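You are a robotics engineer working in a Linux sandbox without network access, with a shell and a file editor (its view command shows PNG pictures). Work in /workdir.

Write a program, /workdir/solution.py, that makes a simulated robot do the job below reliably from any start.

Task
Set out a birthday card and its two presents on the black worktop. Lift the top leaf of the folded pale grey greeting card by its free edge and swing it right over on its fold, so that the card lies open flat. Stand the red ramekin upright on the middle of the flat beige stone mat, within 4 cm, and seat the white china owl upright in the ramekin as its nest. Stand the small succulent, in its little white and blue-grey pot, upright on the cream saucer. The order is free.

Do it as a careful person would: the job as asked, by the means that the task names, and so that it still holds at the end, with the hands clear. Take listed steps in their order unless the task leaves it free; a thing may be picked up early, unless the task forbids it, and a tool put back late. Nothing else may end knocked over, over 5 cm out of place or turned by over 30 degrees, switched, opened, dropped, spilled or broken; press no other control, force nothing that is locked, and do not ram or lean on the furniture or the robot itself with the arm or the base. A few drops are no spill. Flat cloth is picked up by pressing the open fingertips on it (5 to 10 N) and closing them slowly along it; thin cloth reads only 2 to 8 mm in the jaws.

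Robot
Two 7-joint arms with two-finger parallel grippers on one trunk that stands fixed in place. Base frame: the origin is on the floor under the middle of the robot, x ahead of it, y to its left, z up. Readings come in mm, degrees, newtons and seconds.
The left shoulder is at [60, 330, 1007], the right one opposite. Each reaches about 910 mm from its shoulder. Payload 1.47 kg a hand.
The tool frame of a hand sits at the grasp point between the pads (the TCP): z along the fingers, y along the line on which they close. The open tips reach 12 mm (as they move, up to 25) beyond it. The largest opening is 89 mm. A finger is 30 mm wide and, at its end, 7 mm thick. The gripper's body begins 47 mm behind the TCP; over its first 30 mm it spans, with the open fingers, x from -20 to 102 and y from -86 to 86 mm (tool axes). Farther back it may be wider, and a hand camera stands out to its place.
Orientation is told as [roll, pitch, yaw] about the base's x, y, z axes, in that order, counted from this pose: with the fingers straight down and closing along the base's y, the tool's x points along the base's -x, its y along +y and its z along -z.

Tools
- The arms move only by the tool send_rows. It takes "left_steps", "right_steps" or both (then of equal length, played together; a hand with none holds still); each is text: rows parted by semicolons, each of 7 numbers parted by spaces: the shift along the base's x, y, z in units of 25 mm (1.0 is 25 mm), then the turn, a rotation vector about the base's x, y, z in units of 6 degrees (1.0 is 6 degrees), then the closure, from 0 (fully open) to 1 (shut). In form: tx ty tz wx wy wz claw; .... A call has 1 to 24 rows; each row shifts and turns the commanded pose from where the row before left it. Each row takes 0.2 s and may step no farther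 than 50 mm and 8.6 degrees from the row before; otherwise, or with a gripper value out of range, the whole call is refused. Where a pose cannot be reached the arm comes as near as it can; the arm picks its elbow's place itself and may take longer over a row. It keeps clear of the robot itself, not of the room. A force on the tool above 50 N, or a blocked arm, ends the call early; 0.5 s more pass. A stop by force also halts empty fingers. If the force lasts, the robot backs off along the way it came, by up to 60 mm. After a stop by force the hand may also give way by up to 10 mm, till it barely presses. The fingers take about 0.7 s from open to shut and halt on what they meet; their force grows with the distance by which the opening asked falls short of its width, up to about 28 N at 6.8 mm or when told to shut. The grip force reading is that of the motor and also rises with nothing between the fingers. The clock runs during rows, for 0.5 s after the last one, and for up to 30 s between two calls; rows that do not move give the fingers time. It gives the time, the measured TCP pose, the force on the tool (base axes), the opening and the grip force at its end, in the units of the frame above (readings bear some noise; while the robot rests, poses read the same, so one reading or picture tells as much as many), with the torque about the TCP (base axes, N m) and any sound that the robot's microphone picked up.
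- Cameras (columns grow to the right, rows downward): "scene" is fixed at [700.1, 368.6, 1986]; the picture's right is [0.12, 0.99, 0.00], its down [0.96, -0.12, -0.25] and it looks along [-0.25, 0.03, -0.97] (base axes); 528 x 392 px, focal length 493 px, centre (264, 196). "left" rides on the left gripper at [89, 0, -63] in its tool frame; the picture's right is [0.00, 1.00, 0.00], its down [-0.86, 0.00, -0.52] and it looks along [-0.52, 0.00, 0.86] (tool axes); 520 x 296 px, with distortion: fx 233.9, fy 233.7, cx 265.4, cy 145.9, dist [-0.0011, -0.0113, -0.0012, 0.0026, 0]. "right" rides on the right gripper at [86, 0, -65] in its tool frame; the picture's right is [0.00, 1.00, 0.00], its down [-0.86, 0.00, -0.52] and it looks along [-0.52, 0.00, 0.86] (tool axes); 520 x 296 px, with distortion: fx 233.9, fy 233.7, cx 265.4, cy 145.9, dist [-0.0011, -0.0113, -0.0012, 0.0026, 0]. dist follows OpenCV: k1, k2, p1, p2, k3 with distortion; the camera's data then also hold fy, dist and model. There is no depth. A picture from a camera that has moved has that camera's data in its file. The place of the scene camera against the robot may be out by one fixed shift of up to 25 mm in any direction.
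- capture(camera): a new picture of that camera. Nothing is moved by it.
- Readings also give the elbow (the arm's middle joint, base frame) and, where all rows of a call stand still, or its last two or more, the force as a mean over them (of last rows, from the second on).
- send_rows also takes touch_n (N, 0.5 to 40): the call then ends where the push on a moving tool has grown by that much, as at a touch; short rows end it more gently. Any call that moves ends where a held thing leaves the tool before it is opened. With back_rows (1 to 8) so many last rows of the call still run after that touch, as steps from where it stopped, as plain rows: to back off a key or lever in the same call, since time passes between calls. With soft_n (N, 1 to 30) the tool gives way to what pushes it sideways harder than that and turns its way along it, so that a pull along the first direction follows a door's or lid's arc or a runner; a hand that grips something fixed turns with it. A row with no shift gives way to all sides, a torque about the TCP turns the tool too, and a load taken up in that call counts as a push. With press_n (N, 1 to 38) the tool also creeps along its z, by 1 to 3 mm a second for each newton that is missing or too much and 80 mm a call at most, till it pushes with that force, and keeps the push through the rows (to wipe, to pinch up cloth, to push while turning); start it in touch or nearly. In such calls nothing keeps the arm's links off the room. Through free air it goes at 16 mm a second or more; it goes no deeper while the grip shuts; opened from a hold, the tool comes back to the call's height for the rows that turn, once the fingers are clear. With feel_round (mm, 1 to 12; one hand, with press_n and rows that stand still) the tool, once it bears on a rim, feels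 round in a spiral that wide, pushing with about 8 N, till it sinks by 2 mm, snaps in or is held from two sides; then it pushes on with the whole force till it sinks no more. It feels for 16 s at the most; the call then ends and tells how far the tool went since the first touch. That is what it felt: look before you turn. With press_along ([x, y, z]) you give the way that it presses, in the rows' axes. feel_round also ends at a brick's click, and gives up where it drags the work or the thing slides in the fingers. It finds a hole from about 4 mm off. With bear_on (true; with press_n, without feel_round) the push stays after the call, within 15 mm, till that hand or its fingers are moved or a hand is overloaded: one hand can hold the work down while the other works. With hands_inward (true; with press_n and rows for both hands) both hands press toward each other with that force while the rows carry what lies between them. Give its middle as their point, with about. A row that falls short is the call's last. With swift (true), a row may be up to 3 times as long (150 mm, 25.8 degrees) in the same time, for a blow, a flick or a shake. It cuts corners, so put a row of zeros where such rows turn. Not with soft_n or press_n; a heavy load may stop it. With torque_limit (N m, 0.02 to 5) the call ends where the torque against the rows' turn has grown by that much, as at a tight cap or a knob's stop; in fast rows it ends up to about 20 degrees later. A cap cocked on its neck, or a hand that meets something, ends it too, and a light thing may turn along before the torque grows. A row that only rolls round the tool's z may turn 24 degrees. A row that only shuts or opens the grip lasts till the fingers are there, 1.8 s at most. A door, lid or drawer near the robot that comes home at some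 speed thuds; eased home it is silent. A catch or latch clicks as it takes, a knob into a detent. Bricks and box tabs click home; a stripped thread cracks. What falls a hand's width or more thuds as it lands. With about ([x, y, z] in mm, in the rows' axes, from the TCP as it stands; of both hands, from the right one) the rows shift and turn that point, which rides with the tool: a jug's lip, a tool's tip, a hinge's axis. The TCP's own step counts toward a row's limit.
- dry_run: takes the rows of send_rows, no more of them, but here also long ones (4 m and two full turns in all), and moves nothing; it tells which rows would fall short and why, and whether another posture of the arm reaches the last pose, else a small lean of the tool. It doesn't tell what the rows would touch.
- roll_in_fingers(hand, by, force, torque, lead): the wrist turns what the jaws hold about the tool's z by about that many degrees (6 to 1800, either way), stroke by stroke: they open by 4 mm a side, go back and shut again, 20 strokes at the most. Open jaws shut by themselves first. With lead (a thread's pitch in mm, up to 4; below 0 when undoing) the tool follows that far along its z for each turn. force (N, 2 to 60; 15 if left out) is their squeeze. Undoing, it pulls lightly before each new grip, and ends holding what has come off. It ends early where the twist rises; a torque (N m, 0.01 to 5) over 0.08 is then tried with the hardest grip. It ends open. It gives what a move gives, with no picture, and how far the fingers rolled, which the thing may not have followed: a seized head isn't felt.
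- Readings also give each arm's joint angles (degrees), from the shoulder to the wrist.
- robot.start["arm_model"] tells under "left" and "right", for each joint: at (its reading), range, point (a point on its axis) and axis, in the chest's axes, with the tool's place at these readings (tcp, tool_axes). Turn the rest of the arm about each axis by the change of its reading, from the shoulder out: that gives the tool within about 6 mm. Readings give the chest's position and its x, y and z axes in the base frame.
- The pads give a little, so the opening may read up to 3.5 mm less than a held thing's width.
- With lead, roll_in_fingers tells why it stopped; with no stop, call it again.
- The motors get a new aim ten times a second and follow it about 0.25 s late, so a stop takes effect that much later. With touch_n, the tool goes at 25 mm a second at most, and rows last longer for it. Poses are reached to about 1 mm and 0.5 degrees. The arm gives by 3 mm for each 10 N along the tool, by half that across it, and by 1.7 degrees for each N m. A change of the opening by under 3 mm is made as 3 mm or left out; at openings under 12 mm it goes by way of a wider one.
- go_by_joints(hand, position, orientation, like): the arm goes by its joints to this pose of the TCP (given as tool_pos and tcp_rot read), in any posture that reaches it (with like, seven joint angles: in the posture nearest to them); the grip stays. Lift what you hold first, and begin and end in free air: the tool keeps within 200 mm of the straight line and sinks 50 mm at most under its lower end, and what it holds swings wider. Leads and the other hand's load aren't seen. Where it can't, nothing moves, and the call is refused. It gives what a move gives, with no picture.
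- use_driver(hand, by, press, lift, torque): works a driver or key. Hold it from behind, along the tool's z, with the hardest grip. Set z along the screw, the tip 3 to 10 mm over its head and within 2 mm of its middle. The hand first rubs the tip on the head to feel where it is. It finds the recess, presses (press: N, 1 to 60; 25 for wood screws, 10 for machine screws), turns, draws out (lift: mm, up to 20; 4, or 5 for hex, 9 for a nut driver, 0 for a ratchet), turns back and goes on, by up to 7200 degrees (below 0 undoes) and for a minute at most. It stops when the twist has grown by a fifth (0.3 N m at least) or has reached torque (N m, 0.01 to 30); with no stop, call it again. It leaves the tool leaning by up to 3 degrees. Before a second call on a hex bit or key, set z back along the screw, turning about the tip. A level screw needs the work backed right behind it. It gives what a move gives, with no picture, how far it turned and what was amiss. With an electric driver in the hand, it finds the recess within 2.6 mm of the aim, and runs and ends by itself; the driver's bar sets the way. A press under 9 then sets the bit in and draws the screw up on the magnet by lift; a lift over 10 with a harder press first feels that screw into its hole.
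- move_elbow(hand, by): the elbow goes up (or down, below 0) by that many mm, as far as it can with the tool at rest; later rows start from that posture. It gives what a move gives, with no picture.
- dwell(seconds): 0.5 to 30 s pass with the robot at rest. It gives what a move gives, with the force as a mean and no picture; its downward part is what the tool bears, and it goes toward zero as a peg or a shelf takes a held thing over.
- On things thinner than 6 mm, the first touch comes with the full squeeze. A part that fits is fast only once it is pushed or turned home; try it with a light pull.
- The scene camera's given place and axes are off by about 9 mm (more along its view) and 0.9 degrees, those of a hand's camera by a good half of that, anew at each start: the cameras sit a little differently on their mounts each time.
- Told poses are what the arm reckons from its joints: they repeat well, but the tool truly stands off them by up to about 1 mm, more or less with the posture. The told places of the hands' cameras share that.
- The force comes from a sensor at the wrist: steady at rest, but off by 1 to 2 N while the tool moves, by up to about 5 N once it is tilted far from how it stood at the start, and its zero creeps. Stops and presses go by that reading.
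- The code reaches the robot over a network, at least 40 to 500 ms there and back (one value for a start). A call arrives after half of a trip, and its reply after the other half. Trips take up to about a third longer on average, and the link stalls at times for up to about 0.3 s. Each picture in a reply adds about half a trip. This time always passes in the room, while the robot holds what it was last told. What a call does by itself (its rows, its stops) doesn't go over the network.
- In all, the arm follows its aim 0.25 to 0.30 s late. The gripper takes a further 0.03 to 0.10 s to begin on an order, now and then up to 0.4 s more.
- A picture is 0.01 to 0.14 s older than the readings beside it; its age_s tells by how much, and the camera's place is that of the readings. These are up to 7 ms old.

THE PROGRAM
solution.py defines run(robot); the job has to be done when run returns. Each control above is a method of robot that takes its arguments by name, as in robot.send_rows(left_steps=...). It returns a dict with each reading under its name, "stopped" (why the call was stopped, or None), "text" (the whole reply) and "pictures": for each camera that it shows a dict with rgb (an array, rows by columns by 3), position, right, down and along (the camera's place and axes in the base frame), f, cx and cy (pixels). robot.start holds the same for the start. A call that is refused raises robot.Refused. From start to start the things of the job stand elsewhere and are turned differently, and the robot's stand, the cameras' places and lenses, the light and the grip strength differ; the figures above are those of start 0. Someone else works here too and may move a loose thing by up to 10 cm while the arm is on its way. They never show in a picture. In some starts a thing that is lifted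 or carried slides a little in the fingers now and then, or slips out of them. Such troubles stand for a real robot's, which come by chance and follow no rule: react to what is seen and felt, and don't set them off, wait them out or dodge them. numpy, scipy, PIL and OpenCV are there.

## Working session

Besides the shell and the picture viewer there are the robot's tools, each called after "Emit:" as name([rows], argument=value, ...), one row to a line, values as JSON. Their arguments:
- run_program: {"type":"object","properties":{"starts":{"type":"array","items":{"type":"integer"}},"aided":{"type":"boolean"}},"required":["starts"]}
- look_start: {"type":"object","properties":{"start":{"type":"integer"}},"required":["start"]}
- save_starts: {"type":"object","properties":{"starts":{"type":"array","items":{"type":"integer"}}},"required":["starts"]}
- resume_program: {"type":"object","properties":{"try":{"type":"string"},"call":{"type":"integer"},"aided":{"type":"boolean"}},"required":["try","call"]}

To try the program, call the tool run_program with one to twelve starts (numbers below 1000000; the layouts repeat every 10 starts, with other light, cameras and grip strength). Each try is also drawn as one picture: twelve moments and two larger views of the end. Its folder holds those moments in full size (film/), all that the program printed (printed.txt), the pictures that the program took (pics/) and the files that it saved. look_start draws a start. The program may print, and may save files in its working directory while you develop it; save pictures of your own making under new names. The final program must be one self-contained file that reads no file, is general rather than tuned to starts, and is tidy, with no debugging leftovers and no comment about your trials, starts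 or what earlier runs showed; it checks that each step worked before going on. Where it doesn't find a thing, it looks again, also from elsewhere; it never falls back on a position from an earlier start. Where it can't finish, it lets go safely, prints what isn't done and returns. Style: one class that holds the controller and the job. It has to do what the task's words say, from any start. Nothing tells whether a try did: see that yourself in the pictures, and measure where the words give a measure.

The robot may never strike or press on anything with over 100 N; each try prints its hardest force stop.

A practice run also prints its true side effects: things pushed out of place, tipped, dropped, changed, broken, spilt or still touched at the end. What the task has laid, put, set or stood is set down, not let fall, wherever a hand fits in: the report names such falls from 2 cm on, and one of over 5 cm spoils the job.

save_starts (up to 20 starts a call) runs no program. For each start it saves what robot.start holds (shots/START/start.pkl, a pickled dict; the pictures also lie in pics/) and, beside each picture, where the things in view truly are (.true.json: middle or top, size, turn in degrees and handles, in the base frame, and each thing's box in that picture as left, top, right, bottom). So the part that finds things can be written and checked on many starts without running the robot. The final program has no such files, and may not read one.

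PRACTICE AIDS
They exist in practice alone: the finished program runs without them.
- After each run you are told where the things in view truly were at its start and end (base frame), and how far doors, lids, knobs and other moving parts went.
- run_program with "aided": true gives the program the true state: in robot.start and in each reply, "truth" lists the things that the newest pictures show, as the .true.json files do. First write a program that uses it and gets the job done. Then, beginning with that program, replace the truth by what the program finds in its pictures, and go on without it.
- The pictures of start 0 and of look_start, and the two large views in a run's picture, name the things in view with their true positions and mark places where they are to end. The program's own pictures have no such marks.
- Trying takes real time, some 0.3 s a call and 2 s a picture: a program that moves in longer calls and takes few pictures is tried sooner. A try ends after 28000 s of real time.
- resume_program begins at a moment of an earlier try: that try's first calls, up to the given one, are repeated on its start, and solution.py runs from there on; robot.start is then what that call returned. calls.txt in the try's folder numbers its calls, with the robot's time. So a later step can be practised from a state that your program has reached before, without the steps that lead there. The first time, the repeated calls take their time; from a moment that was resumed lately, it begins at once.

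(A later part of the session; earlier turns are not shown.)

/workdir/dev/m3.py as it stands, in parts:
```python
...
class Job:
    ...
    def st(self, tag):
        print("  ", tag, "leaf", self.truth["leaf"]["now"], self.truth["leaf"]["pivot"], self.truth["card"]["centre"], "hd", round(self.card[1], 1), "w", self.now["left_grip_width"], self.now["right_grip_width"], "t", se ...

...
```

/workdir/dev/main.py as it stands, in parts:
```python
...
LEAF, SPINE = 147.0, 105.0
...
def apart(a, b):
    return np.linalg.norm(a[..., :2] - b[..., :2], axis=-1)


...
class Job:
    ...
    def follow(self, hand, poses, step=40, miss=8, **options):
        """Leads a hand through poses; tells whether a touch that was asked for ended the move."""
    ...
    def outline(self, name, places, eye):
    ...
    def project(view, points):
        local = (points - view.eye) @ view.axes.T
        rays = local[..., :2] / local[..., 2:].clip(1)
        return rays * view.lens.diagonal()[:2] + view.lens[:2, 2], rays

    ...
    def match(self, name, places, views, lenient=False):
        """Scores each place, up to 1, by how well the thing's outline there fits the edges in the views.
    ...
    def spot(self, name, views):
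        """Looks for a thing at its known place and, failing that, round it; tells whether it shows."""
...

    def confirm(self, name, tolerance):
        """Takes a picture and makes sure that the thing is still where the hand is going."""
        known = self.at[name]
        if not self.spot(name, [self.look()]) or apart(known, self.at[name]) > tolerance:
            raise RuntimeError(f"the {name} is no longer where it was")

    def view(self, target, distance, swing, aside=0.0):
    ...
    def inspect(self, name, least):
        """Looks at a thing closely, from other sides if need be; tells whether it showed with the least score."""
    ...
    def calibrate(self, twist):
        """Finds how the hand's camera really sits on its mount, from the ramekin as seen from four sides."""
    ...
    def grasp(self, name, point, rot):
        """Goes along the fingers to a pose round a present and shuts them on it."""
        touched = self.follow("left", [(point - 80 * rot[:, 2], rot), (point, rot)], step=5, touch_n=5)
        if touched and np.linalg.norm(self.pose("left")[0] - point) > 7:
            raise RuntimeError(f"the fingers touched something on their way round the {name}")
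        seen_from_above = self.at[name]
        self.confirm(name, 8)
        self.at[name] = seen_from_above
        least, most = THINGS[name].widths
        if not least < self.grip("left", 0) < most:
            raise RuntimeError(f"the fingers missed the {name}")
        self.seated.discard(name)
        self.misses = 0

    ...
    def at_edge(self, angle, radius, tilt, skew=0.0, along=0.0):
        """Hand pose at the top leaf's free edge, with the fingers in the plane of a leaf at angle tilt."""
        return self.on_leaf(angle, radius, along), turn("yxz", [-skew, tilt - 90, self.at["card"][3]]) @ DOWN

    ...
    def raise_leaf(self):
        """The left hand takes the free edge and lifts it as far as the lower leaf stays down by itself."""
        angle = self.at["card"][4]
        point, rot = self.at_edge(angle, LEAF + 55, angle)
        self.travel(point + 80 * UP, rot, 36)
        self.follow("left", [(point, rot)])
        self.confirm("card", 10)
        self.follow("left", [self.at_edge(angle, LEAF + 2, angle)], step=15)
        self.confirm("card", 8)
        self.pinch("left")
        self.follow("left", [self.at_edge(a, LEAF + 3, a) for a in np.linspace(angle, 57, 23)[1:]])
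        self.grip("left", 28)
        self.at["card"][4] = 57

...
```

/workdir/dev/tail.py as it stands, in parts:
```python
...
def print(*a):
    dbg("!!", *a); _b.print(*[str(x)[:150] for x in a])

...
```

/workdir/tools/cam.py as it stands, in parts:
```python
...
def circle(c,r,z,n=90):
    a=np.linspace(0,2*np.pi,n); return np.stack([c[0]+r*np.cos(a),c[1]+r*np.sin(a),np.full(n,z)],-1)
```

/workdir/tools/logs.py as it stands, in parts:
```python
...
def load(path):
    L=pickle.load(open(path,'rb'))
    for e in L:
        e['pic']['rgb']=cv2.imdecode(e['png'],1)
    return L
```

View /workdir/runs/031_start312/film.png

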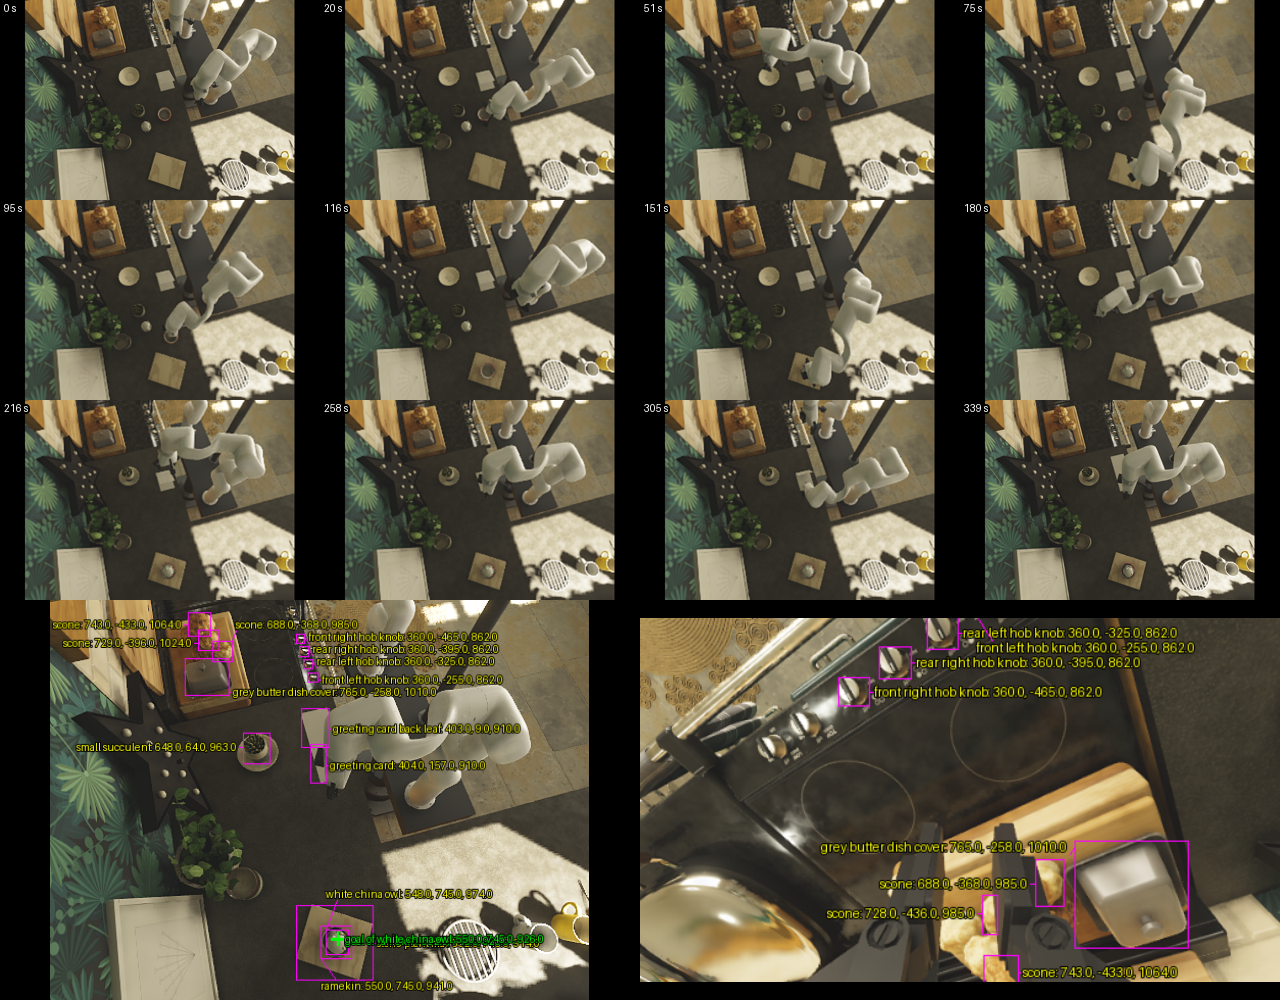

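View /workdir/runs/031_start314/film.png

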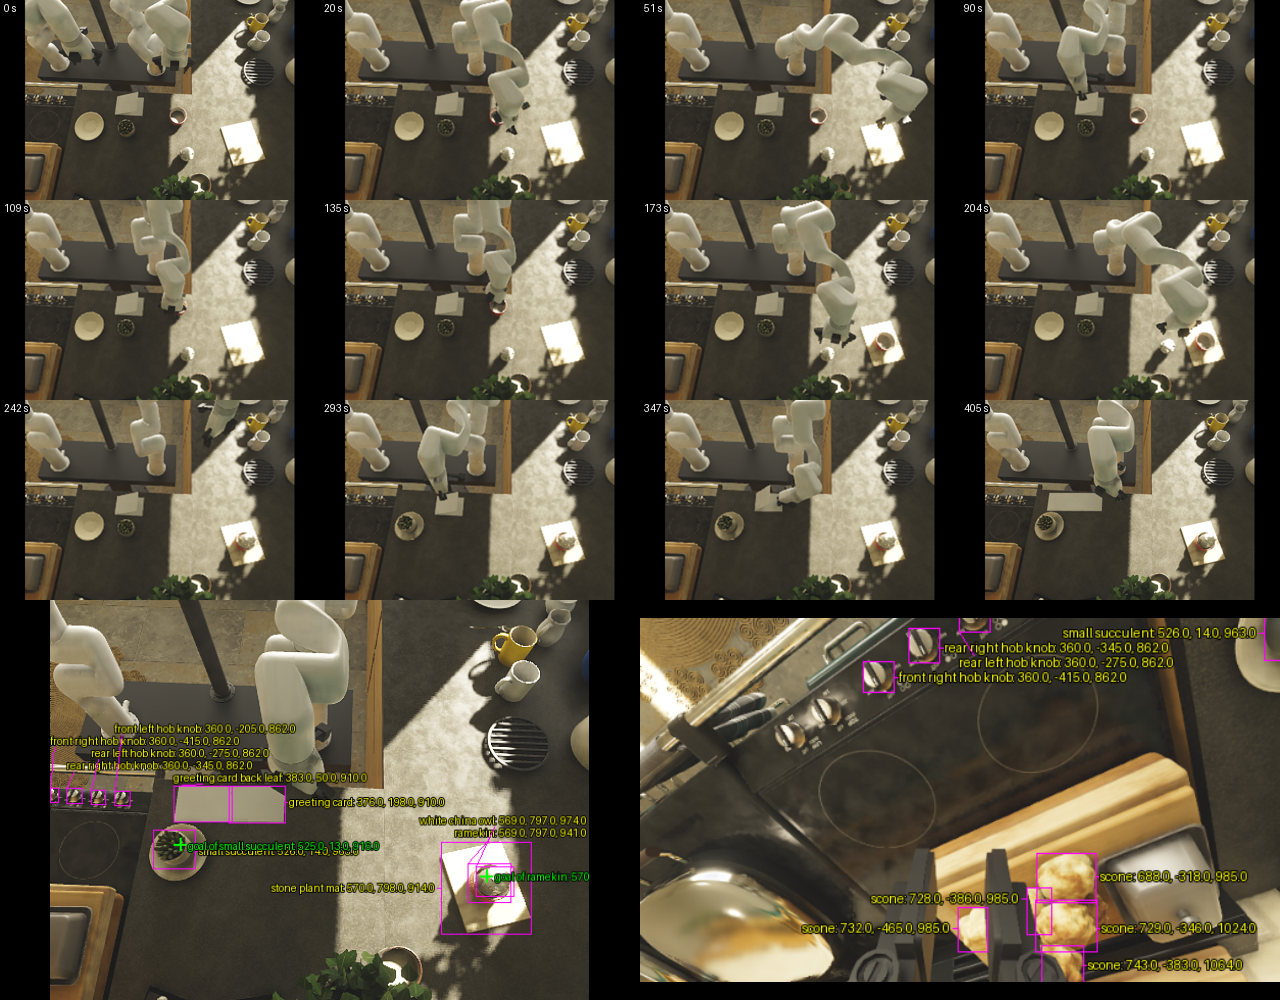

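View /workdir/runs/031_start317/film.png

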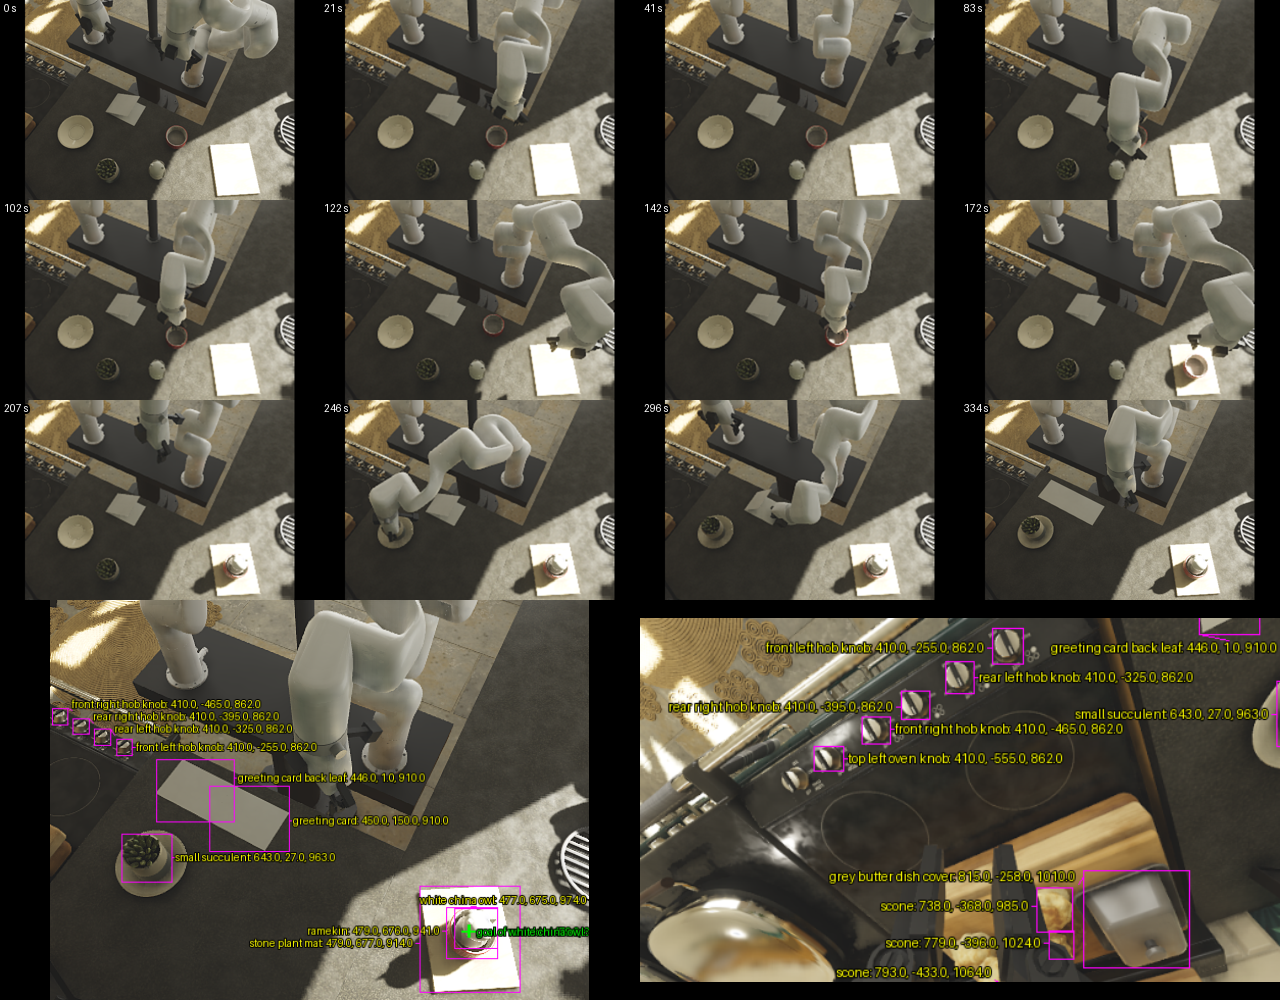

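```bash
cd /workdir; sed -n 122,190p runs/031_start312/calls.txt | awk '{printf "%s %s %s | ", $1,$2,substr($4,1,4)} END {print ""}'
python3 - <<'E'
import glob, json, cv2, numpy as np
d='runs/031_start312'
calls=[l.split() for l in open(d+'/calls.txt') if l[0].isdigit()]
caps=[int(c[0]) for c in calls if c[3]=='capture']
pics=sorted(int(f.split('/')[-1][:3]) for f in glob.glob(d+'/pics/*_left.png'))[1:]
print(len(caps),len(pics))
mp=dict(zip(caps,pics)); print({c:p for c,p in mp.items() if 120<c<190})
E
```

```text
122 201.8 capt | 123 205.3 send | 124 205.4 capt | 125 207.2 send | 126 207.3 capt | 127 209.1 send | 128 209.2 capt | 129 216.2 send | 130 216.3 capt | 131 218.3 send | 132 218.4 capt | 133 222.4 send | 134 224.4 send | 135 224.5 capt | 136 226.6 send | 137 226.7 capt | 138 228.1 go_b | 139 229.7 send | 140 231.7 go_b | 141 233.2 send | 142 233.3 capt | 143 236.0 send | 144 236.1 capt | 145 238.1 send | 146 238.2 capt | 147 243.3 send | 148 243.4 capt | 149 245.4 send | 150 245.5 capt | 151 248.6 send | 152 249.8 send | 153 249.9 capt | 154 252.0 send | 155 252.1 capt | 156 253.5 go_b | 157 255.2 send | 158 257.8 go_b | 159 260.1 send | 160 260.1 capt | 161 262.7 send | 162 262.8 capt | 163 264.6 send | 164 264.7 capt | 165 271.4 send | 166 271.5 capt | 167 273.6 send | 168 273.7 capt | 169 277.0 send | 170 278.0 send | 171 278.1 capt | 172 280.3 send | 173 280.4 capt | 174 283.1 send | 175 288.1 send | 176 289.4 send | 177 290.6 send | 178 293.6 send | 179 293.7 capt | 180 295.6 send | 181 295.7 capt | 182 298.5 send | 183 298.6 capt | 184 300.7 send | 185 302.6 send | 186 302.7 capt | 187 305.0 go_b | 188 307.1 send | 189 309.9 send | 190 310.9 send | 
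84 84
{122: 146, 124: 148, 126: 150, 128: 152, 130: 155, 132: 157, 135: 160, 137: 162, 142: 168, 144: 170, 146: 172, 148: 175, 150: 177, 153: 180, 155: 182, 160: 188, 162: 190, 164: 192, 166: 195, 168: 197, 171: 200, 173: 202, 179: 209, 181: 211, 183: 213, 186: 216}
```

```bash
cd /workdir; cat > tools/cardchk.py <<'E'
import sys, json, cv2, glob, numpy as np, importlib.util
from types import SimpleNamespace
from scipy.spatial.transform import Rotation
spec=importlib.util.spec_from_file_location('m',sys.argv[1]); m=importlib.util.module_from_spec(spec); spec.loader.exec_module(m)
d='runs/031_start312'
T=np.array([[0,1,0],[-0.857,0,-0.515],[-0.515,0,0.857]])
class R(m.Job):
    queue=[]; w=89
    def travel(self,*a,**k): pass
    def look(self):
        n=self.queue.pop(0)
        j=json.load(open(f'{d}/pics/{n:03d}_left.json')); j['rgb']=cv2.imread(f'{d}/pics/{n:03d}_left.png')[...,::-1].copy()
        j['position']=np.array(j['position'])
        Rm=Rotation.from_matrix(np.array([j['right'],j['down'],j['along']]).T@T).as_matrix(); p=j['position']-Rm@m.CAMERA
        self.now={'left_tool_pos':p,'left_tcp_rot':Rotation.from_matrix(Rm@m.DOWN).as_euler('xyz',degrees=True),'left_grip_width':self.w}
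        self.robot=SimpleNamespace(capture=lambda camera:{'pictures':{'left':j}})
        return super().look()
J=R(SimpleNamespace(start={}))
J.queue=sorted(int(f.split('/')[-1][:3]) for f in glob.glob(d+'/pics/*_left.png'))[1:]
J.calibrate(0); print(J.mount.round(2))
np.set_printoptions(precision=2,suppress=True,linewidth=220)
tiles=[]
for a,b,c,e in ((155,157,160,162),(175,177,180,182),(195,197,200,202)):
    J.w=89; J.queue=[a,b]; J.at={'card':np.array([400,83,910,0,32.])}
    print(J.inspect('card',0.4),J.at['card'])
    J.w=36; row=[]
    for n in (c,e):
        J.queue=[n]; v=J.look(); k=J.at['card'].copy(); ok=J.spot('card',[v]); pl=J.at['card']
        print('  ',n,ok,pl,'strict',J.match('card',pl[None],[v]),'lenient',J.match('card',pl[None],[v],True),'at known',J.match('card',k[None],[v]),J.match('card',k[None],[v],True))
        im=v.picture['rgb'][...,::-1].copy()
        for pp,col in ((k,(0,255,0)),(pl,(0,0,255))):
            pts,_,sh,_=J.outline('card',pp[None],v.eye)
            for q,s in zip(J.project(v,pts[0])[0],sh[0]): cv2.circle(im,tuple(int(x) for x in q.clip(-999,999)),2,col,-1 if s else 1)
        cv2.putText(im,str(n),(4,14),0,0.5,(0,255,255),1); row.append(im)
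    tiles.append(np.hstack(row))
cv2.imwrite('view/c312.png',np.vstack(tiles))
E
python3 tools/cardchk.py dev/main.py
```

```text
[-0.73  1.83 -2.16  0.23 -0.27 -0.2 ]
True [400.75  83.94 910.     0.25  32.5 ]
   160 True [405.62  81.69 910.     4.    32.5 ] strict [0.45] lenient [0.45] at known [0.29] [0.53]
   162 True [398.88  83.75 910.    -0.12  32.5 ] strict [0.6] lenient [0.61] at known [0.35] [0.35]
True [401.06  83.94 910.     0.25  32.25]
   180 True [406.31  81.5  910.     4.62  32.25] strict [0.41] lenient [0.41] at known [0.29] [0.52]
   182 True [398.44  83.75 910.    -0.25  32.25] strict [0.59] lenient [0.6] at known [0.3] [0.34]
True [400.94  83.94 910.     0.25  32.25]
   200 True [400.94  83.94 910.     0.25  32.25] strict [0.27] lenient [0.47] at known [0.27] [0.47]
   202 True [400.94  83.94 910.     0.25  32.25] strict [0.25] lenient [0.45] at known [0.25] [0.45]
```

View /workdir/view/c312.png

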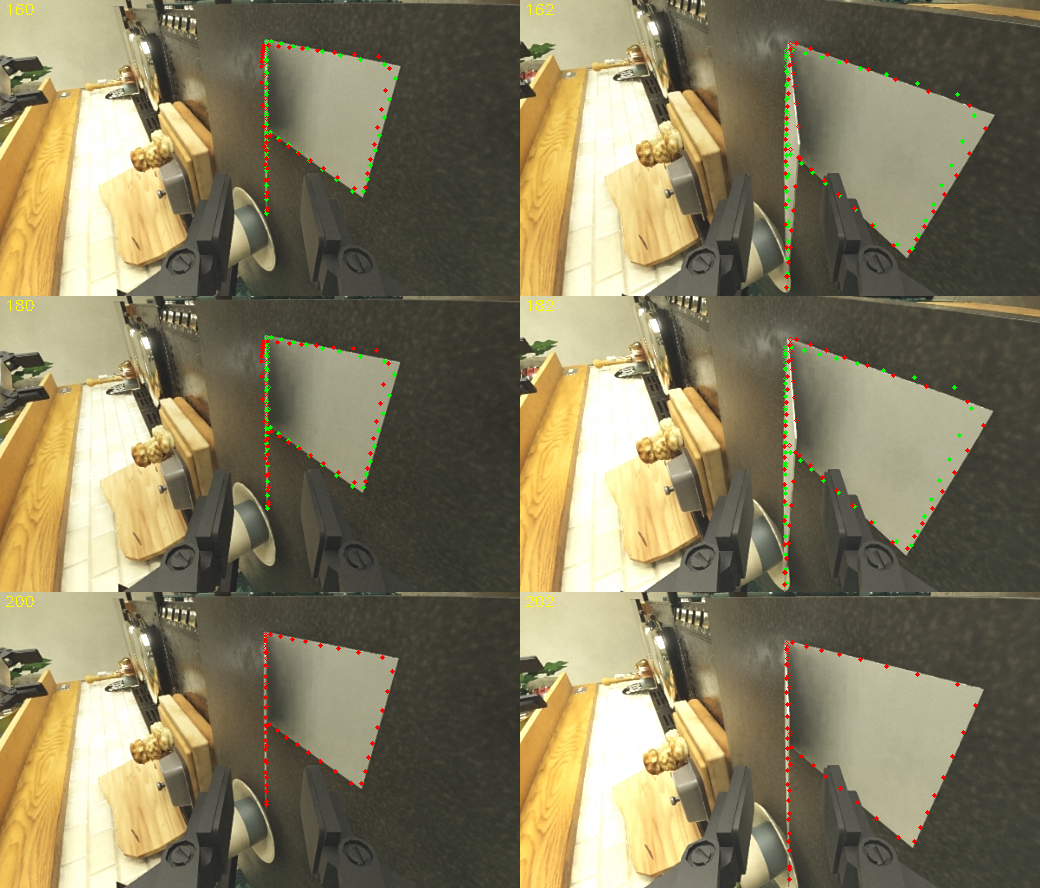

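```bash
cd /workdir; cat > tools/cardall.py <<'E'
import sys, json, cv2, glob, numpy as np, importlib.util
from types import SimpleNamespace
from multiprocessing import Pool
from scipy.spatial.transform import Rotation
cv2.setNumThreads(1)
spec=importlib.util.spec_from_file_location('m',sys.argv[1]); m=importlib.util.module_from_spec(spec); spec.loader.exec_module(m)
T=np.array([[0,1,0],[-0.857,0,-0.515],[-0.515,0,0.857]])
HINGE={0:(400,133),1:(400,83),2:(400,83),3:(350,83),4:(400,133),5:(400,183),6:(450,133),7:(450,83),8:(400,133),9:(400,133)}
def pose(j):
    Rm=Rotation.from_matrix(np.array([j['right'],j['down'],j['along']]).T@T).as_matrix(); return np.array(j['position'])-Rm@m.CAMERA,Rm
class R(m.Job):
    queue=[]; w=89
    def travel(self,*a,**k): pass
    def look(self):
        n=self.queue.pop(0); d=self.d
        j=json.load(open(f'{d}/pics/{n:03d}_left.json')); j['rgb']=cv2.imread(f'{d}/pics/{n:03d}_left.png')[...,::-1].copy()
        j['position']=np.array(j['position']); p,Rm=pose(j)
        self.now={'left_tool_pos':p,'left_tcp_rot':Rotation.from_matrix(Rm@m.DOWN).as_euler('xyz',degrees=True),'left_grip_width':self.w}
        self.robot=SimpleNamespace(capture=lambda camera:{'pictures':{'left':j}})
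        return super().look()
def one(d):
    pics=sorted(int(f.split('/')[-1][:3]) for f in glob.glob(d+'/pics/*_left.png'))[1:]
    J=R(SimpleNamespace(start={})); J.d=d; J.queue=list(pics)
    for t in range(3):
        try: J.calibrate(0); break
        except RuntimeError as e: pass
    zs=[pose(json.load(open(f'{d}/pics/{n:03d}_left.json')))[1][:,2] for n in pics]
    edge=[i for i,z in enumerate(zs) if z@[0,-0.85,-0.53]>0.99]
    hold=[i for i,z in enumerate(zs) if z@[0,-0.643,-0.766]>0.99]
    out=d[-8:]; h=HINGE[int(d[-1])]
    for tag,idx,ang,w in (('edge',edge,32.,36),('hold',hold,57.,0)):
        if not idx: continue
        i=idx[-2] if tag=='edge' else idx[0]
        J.w=89; J.queue=pics[i-2:i]; J.at={'card':np.array([*h,910,0,ang])}
        try: J.inspect('card',0.3)
        except IndexError: out+=' (re-look)'
        k=J.at['card'].copy(); J.w=w
        out+=f" | {tag} off {m.apart(k,np.array(h)):.1f} a{k[4]:.0f}:"
        for n in pics[i:i+2]:
            J.at['card']=k.copy(); J.queue=[n]; v=J.look(); ok=J.spot('card',[v]); pl=J.at['card']
            out+=f" {'ok' if ok else 'NO'} d{m.apart(pl,k):.1f} r{pl[3]-k[3]:+.1f} L{J.match('card',k[None],[v],True)[0]:.2f}/{J.match('card',pl[None],[v],True)[0]:.2f}"
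    return out
if __name__=='__main__':
    with Pool(4) as p: print('\n'.join(p.map(one,sorted(sum((glob.glob(f'runs/{a}_*') for a in sys.argv[2:]),[])))))
E
OMP_NUM_THREADS=1 timeout 550 python3 tools/cardall.py dev/main.py 030 031
```

```text
start200 | edge off 0.6 a32: ok d5.0 r+3.0 L0.46/0.49 ok d1.5 r-0.8 L0.56/0.58 | hold off 6.6 a56: ok d1.0 r+0.0 L0.64/0.65 ok d1.5 r-0.1 L0.57/0.62
start201 | edge off 1.3 a33: ok d2.7 r+1.2 L0.56/0.58 ok d4.1 r+2.2 L0.54/0.49 | hold off 1.2 a57: ok d1.1 r-0.4 L0.62/0.65 ok d0.0 r+0.0 L0.51/0.51
start202 | edge off 0.9 a32: ok d1.9 r+1.1 L0.50/0.57 ok d2.0 r+2.0 L0.45/0.45 | hold off 1.2 a58: ok d1.1 r-0.4 L0.62/0.64 ok d1.2 r-0.5 L0.52/0.54
start203 | edge off 1.2 a32: ok d3.1 r+1.8 L0.50/0.53 ok d2.7 r-1.8 L0.40/0.42 | hold off 1.2 a57: ok d1.3 r-0.4 L0.59/0.63 ok d0.8 r-0.5 L0.55/0.56
start204 | edge off 0.3 a33: ok d1.1 r-0.9 L0.51/0.56 ok d1.5 r-0.6 L0.52/0.62 | hold off 2.9 a56: ok d2.7 r-0.5 L0.46/0.55 ok d0.0 r+0.0 L0.34/0.34
start205 | edge off 0.4 a33: ok d0.4 r-0.1 L0.56/0.55 ok d0.4 r-0.2 L0.55/0.55 | hold off 0.9 a57: ok d1.0 r+0.0 L0.69/0.71 ok d0.8 r+0.1 L0.63/0.66
start206 | edge off 0.3 a32: ok d3.0 r+2.2 L0.49/0.50 ok d2.8 r-0.9 L0.39/0.46 | hold off 0.5 a56: ok d1.9 r-0.1 L0.61/0.66 ok d2.4 r-0.1 L0.49/0.63
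start207 | edge off 1.6 a33: ok d0.9 r+1.0 L0.50/0.51 ok d0.3 r+0.4 L0.42/0.43 | hold off 2.0 a56: ok d2.0 r-0.1 L0.58/0.63 ok d0.0 r+0.0 L0.44/0.44
start208 | edge off 1.6 a32: ok d2.3 r+1.4 L0.54/0.58 ok d2.9 r+2.4 L0.48/0.48 | hold off 1.9 a57: ok d1.3 r-0.5 L0.66/0.70 ok d1.4 r-0.5 L0.58/0.62
start209 | edge off 0.9 a33: ok d4.3 r+2.0 L0.49/0.49 ok d2.3 r-0.8 L0.44/0.52 | hold off 5.8 a54: ok d4.1 r-0.5 L0.37/0.55 ok d4.1 r-0.4 L0.35/0.52
start310 | edge off 0.6 a32: ok d2.3 r+1.6 L0.46/0.55 ok d1.1 r+1.4 L0.38/0.49 | hold off 2.3 a57: ok d2.2 r-0.4 L0.62/0.66 ok d3.0 r-0.4 L0.54/0.67
start311 | edge off 1.3 a33: ok d2.4 r+2.1 L0.52/0.52 ok d3.4 r+3.4 L0.48/0.44 | hold off 2.1 a57: ok d1.4 r-0.4 L0.65/0.67 ok d2.3 r-0.2 L0.53/0.61
start312 | edge off 1.3 a32: ok d0.0 r+0.0 L0.47/0.47 ok d0.0 r+0.0 L0.45/0.45 | hold off 1.9 a57: ok d2.3 r-0.5 L0.52/0.62 ok d1.9 r-0.5 L0.46/0.54
start313 | edge off 1.8 a32: ok d2.7 r+1.4 L0.52/0.55 ok d1.7 r-1.4 L0.41/0.43 | hold off 1.9 a57: ok d0.4 r-0.5 L0.59/0.60 ok d0.0 r+0.0 L0.48/0.48
start314 | edge off 0.3 a32: ok d1.4 r+1.2 L0.49/0.56 ok d3.1 r+2.2 L0.42/0.45 | hold off 4.1 a58: ok d0.9 r-0.1 L0.59/0.60 ok d1.6 r-0.4 L0.52/0.58
start315 | edge off 0.6 a32: ok d1.9 r+1.4 L0.51/0.55 ok d1.6 r+1.5 L0.43/0.50 | hold off 2.4 a56: ok d1.7 r-0.2 L0.53/0.57 ok d0.0 r+0.0 L0.37/0.37
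start316 | edge off 0.8 a32: ok d2.2 r-1.8 L0.41/0.43 ok d3.0 r+2.0 L0.42/0.51 | hold off 5.1 a57: ok d1.3 r-0.2 L0.68/0.74 ok d0.7 r-0.2 L0.56/0.62
start317 | edge off 0.3 a32: ok d2.3 r-1.4 L0.38/0.41 ok d1.5 r-0.2 L0.50/0.59 | hold off 9.6 a50: ok d2.3 r+0.0 L0.54/0.60 ok d0.0 r+0.0 L0.40/0.40
start318 | edge off 0.9 a32: ok d2.2 r+1.0 L0.56/0.59 ok d1.9 r+0.9 L0.46/0.50 | hold off 0.9 a58: ok d2.2 r-0.4 L0.58/0.65 ok d3.0 r-0.2 L0.51/0.63
start319 | edge off 0.7 a32: ok d2.4 r+1.6 L0.51/0.52 ok d1.5 r-0.5 L0.57/0.63 | hold off 2.9 a56: ok d1.5 r-0.1 L0.68/0.73 ok d1.4 r+0.0 L0.60/0.66
start323 | edge off 1.6 a33: ok d1.9 r+0.6 L0.52/0.56 ok d2.4 r+1.4 L0.42/0.42 | hold off 1.7 a58: ok d1.1 r-0.5 L0.61/0.63 ok d1.1 r-0.9 L0.46/0.50
start324 | edge off 0.7 a32: ok d1.6 r+0.8 L0.54/0.58 ok d0.0 r+0.0 L0.43/0.43 | hold off 1.8 a58: ok d1.1 r-0.1 L0.78/0.80 ok d1.1 r+0.0 L0.71/0.75
```

```bash
cd /workdir; cp dev/main.py dev/main_v7.py; python3 - <<'E'
p='dev/main.py'; s=open(p).read()
def sub(old,new):
    global s
    assert s.count(old)==1,old
    s=s.replace(old,new)
sub('''    def confirm(self, name, tolerance):
        """Takes a picture and makes sure that the thing is still where the hand is going."""
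        known = self.at[name]
        if not self.spot(name, [self.look()]) or apart(known, self.at[name]) > tolerance:
            raise RuntimeError(f"the {name} is no longer where it was")
''','''    def confirm(self, name, tolerance, refine=True):
        """Takes a picture and makes sure that the thing is still where the hand is going.

        A picture from very near or edge-on is good for that, but not for refining the thing's place.
        """
        known = self.at[name]
        if not self.spot(name, [self.look()]) or apart(known, self.at[name]) > tolerance:
            raise RuntimeError(f"the {name} is no longer where it was")
        if not refine:
            self.at[name] = known
''')
sub('''        seen_from_above = self.at[name]
        self.confirm(name, 8)
        self.at[name] = seen_from_above
''','''        self.confirm(name, 8, refine=False)
''')
sub('''        self.confirm("card", 10)
        self.follow("left", [self.at_edge(angle, LEAF + 2, angle)], step=15)
        self.confirm("card", 8)
''','''        self.confirm("card", 10, refine=False)
        self.follow("left", [self.at_edge(angle, LEAF + 2, angle)], step=15)
        self.confirm("card", 10, refine=False)
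''')
open(p,'w').write(s)
E
diff dev/main_v7.py dev/main.py | head -40
cat > tools/calchk.py <<'E'
import sys; sys.argv=['x','dev/main.py']
exec(open('tools/cardall.py').read().split("def one")[0])
orig=m.least_squares
def ls(*a):
    f=orig(*a); res.append(round(float(np.abs(f.fun).max()),1)); return f
m.least_squares=ls
for d in sorted(glob.glob('runs/03[01]_*')):
    res=[]; pics=sorted(int(f.split('/')[-1][:3]) for f in glob.glob(d+'/pics/*_left.png'))[1:]
    J=R(SimpleNamespace(start={})); J.d=d; J.queue=list(pics)
    if d.endswith('315'):
        s0=J.search; log=[]; tiles=[]
        def s1(name,views,c,sp,st,count=3):
            r=s0(name,views,c,sp,st,count)
            if st[2]:
                v=views[0]; log.append((r[0][0][:3].round(1).tolist(),round(float(r[0][1]),2)))
                im=v.picture['rgb'][...,::-1].copy(); pts,_,sh,_=J.outline(name,r[0][0][None],v.eye)
                for q in J.project(v,pts[0])[0]: cv2.circle(im,tuple(int(x) for x in q),1,(0,255,0),-1)
                tiles.append(cv2.resize(im,None,fx=0.6,fy=0.6))
            return r
        J.search=s1
    for t in range(3):
        try: J.calibrate(0); break
        except RuntimeError as e: pass
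    print(d[-3:],res,end='; ')
    if d.endswith('315'):
        keep=log; cv2.imwrite('view/cal315.png',np.vstack([np.hstack(tiles[i:i+4]) for i in range(0,len(tiles),4)]))
print(); print(keep)
E
timeout 550 python3 tools/calchk.py
```

```text
401,402c401,405
<     def confirm(self, name, tolerance):
<         """Takes a picture and makes sure that the thing is still where the hand is going."""
---
>     def confirm(self, name, tolerance, refine=True):
>         """Takes a picture and makes sure that the thing is still where the hand is going.
> 
>         A picture from very near or edge-on is good for that, but not for refining the thing's place.
>         """
405a409,410
>         if not refine:
>             self.at[name] = known
695,697c700
<         seen_from_above = self.at[name]
<         self.confirm(name, 8)
<         self.at[name] = seen_from_above
---
>         self.confirm(name, 8, refine=False)
859c862
<         self.confirm("card", 10)
---
>         self.confirm("card", 10, refine=False)
861c864
<         self.confirm("card", 8)
---
>         self.confirm("card", 10, refine=False)
200 [1.6]; 201 [1.0]; 202 [2.2]; 203 [1.0]; 204 [2.5]; 205 [3.2]; 206 [1.7]; 207 [2.5]; 208 [0.5]; 209 [3.6]; 310 [1.6]; 311 [1.1]; 312 [0.7]; 313 [0.7]; 314 [1.0]; 315 [6.0, 2.6]; 316 [2.7]; 317 [1.4]; 318 [1.1]; 319 [1.5]; 323 [1.0]; 324 [0.7]; 
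[([417.6, 485.8, 920.1], 0.78), ([419.6, 494.0, 920.5], 0.8), ([429.6, 497.0, 920.1], 0.8), ([420.3, 485.8, 904.4], 0.64), ([417.3, 487.2, 919.8], 0.78), ([420.6, 495.0, 920.5], 0.78), ([430.8, 496.2, 920.1], 0.78), ([417.8, 487.0, 920.5], 0.79)]
```

View /workdir/view/cal315.png

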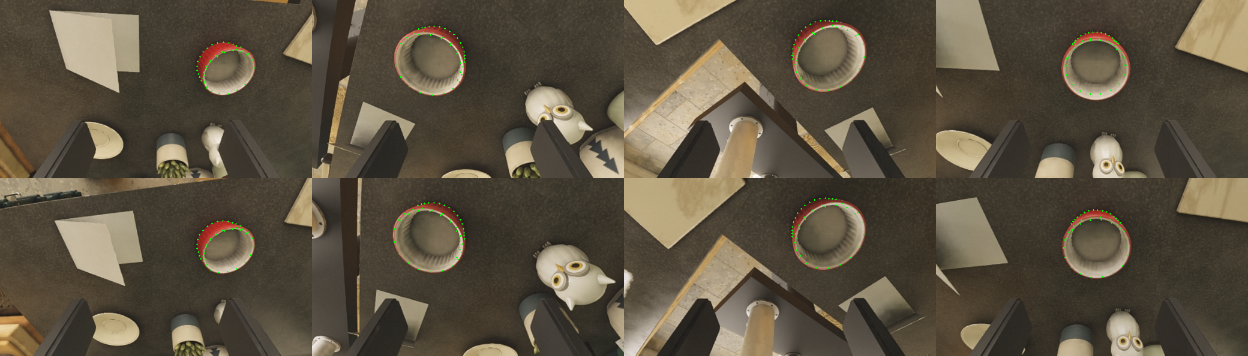

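```bash
cd /workdir; cp dev/main.py solution.py; awk 'length>120' solution.py | wc -l; python3 -m pyflakes solution.py 2>&1 | head -5; python3 -c "import solution" && md5sum solution.py; rm -rf __pycache__
```

```text
0
python3.13: No module named pyflakes
258e50981e35b04a0b3a96ac713b3e9a  solution.py
```

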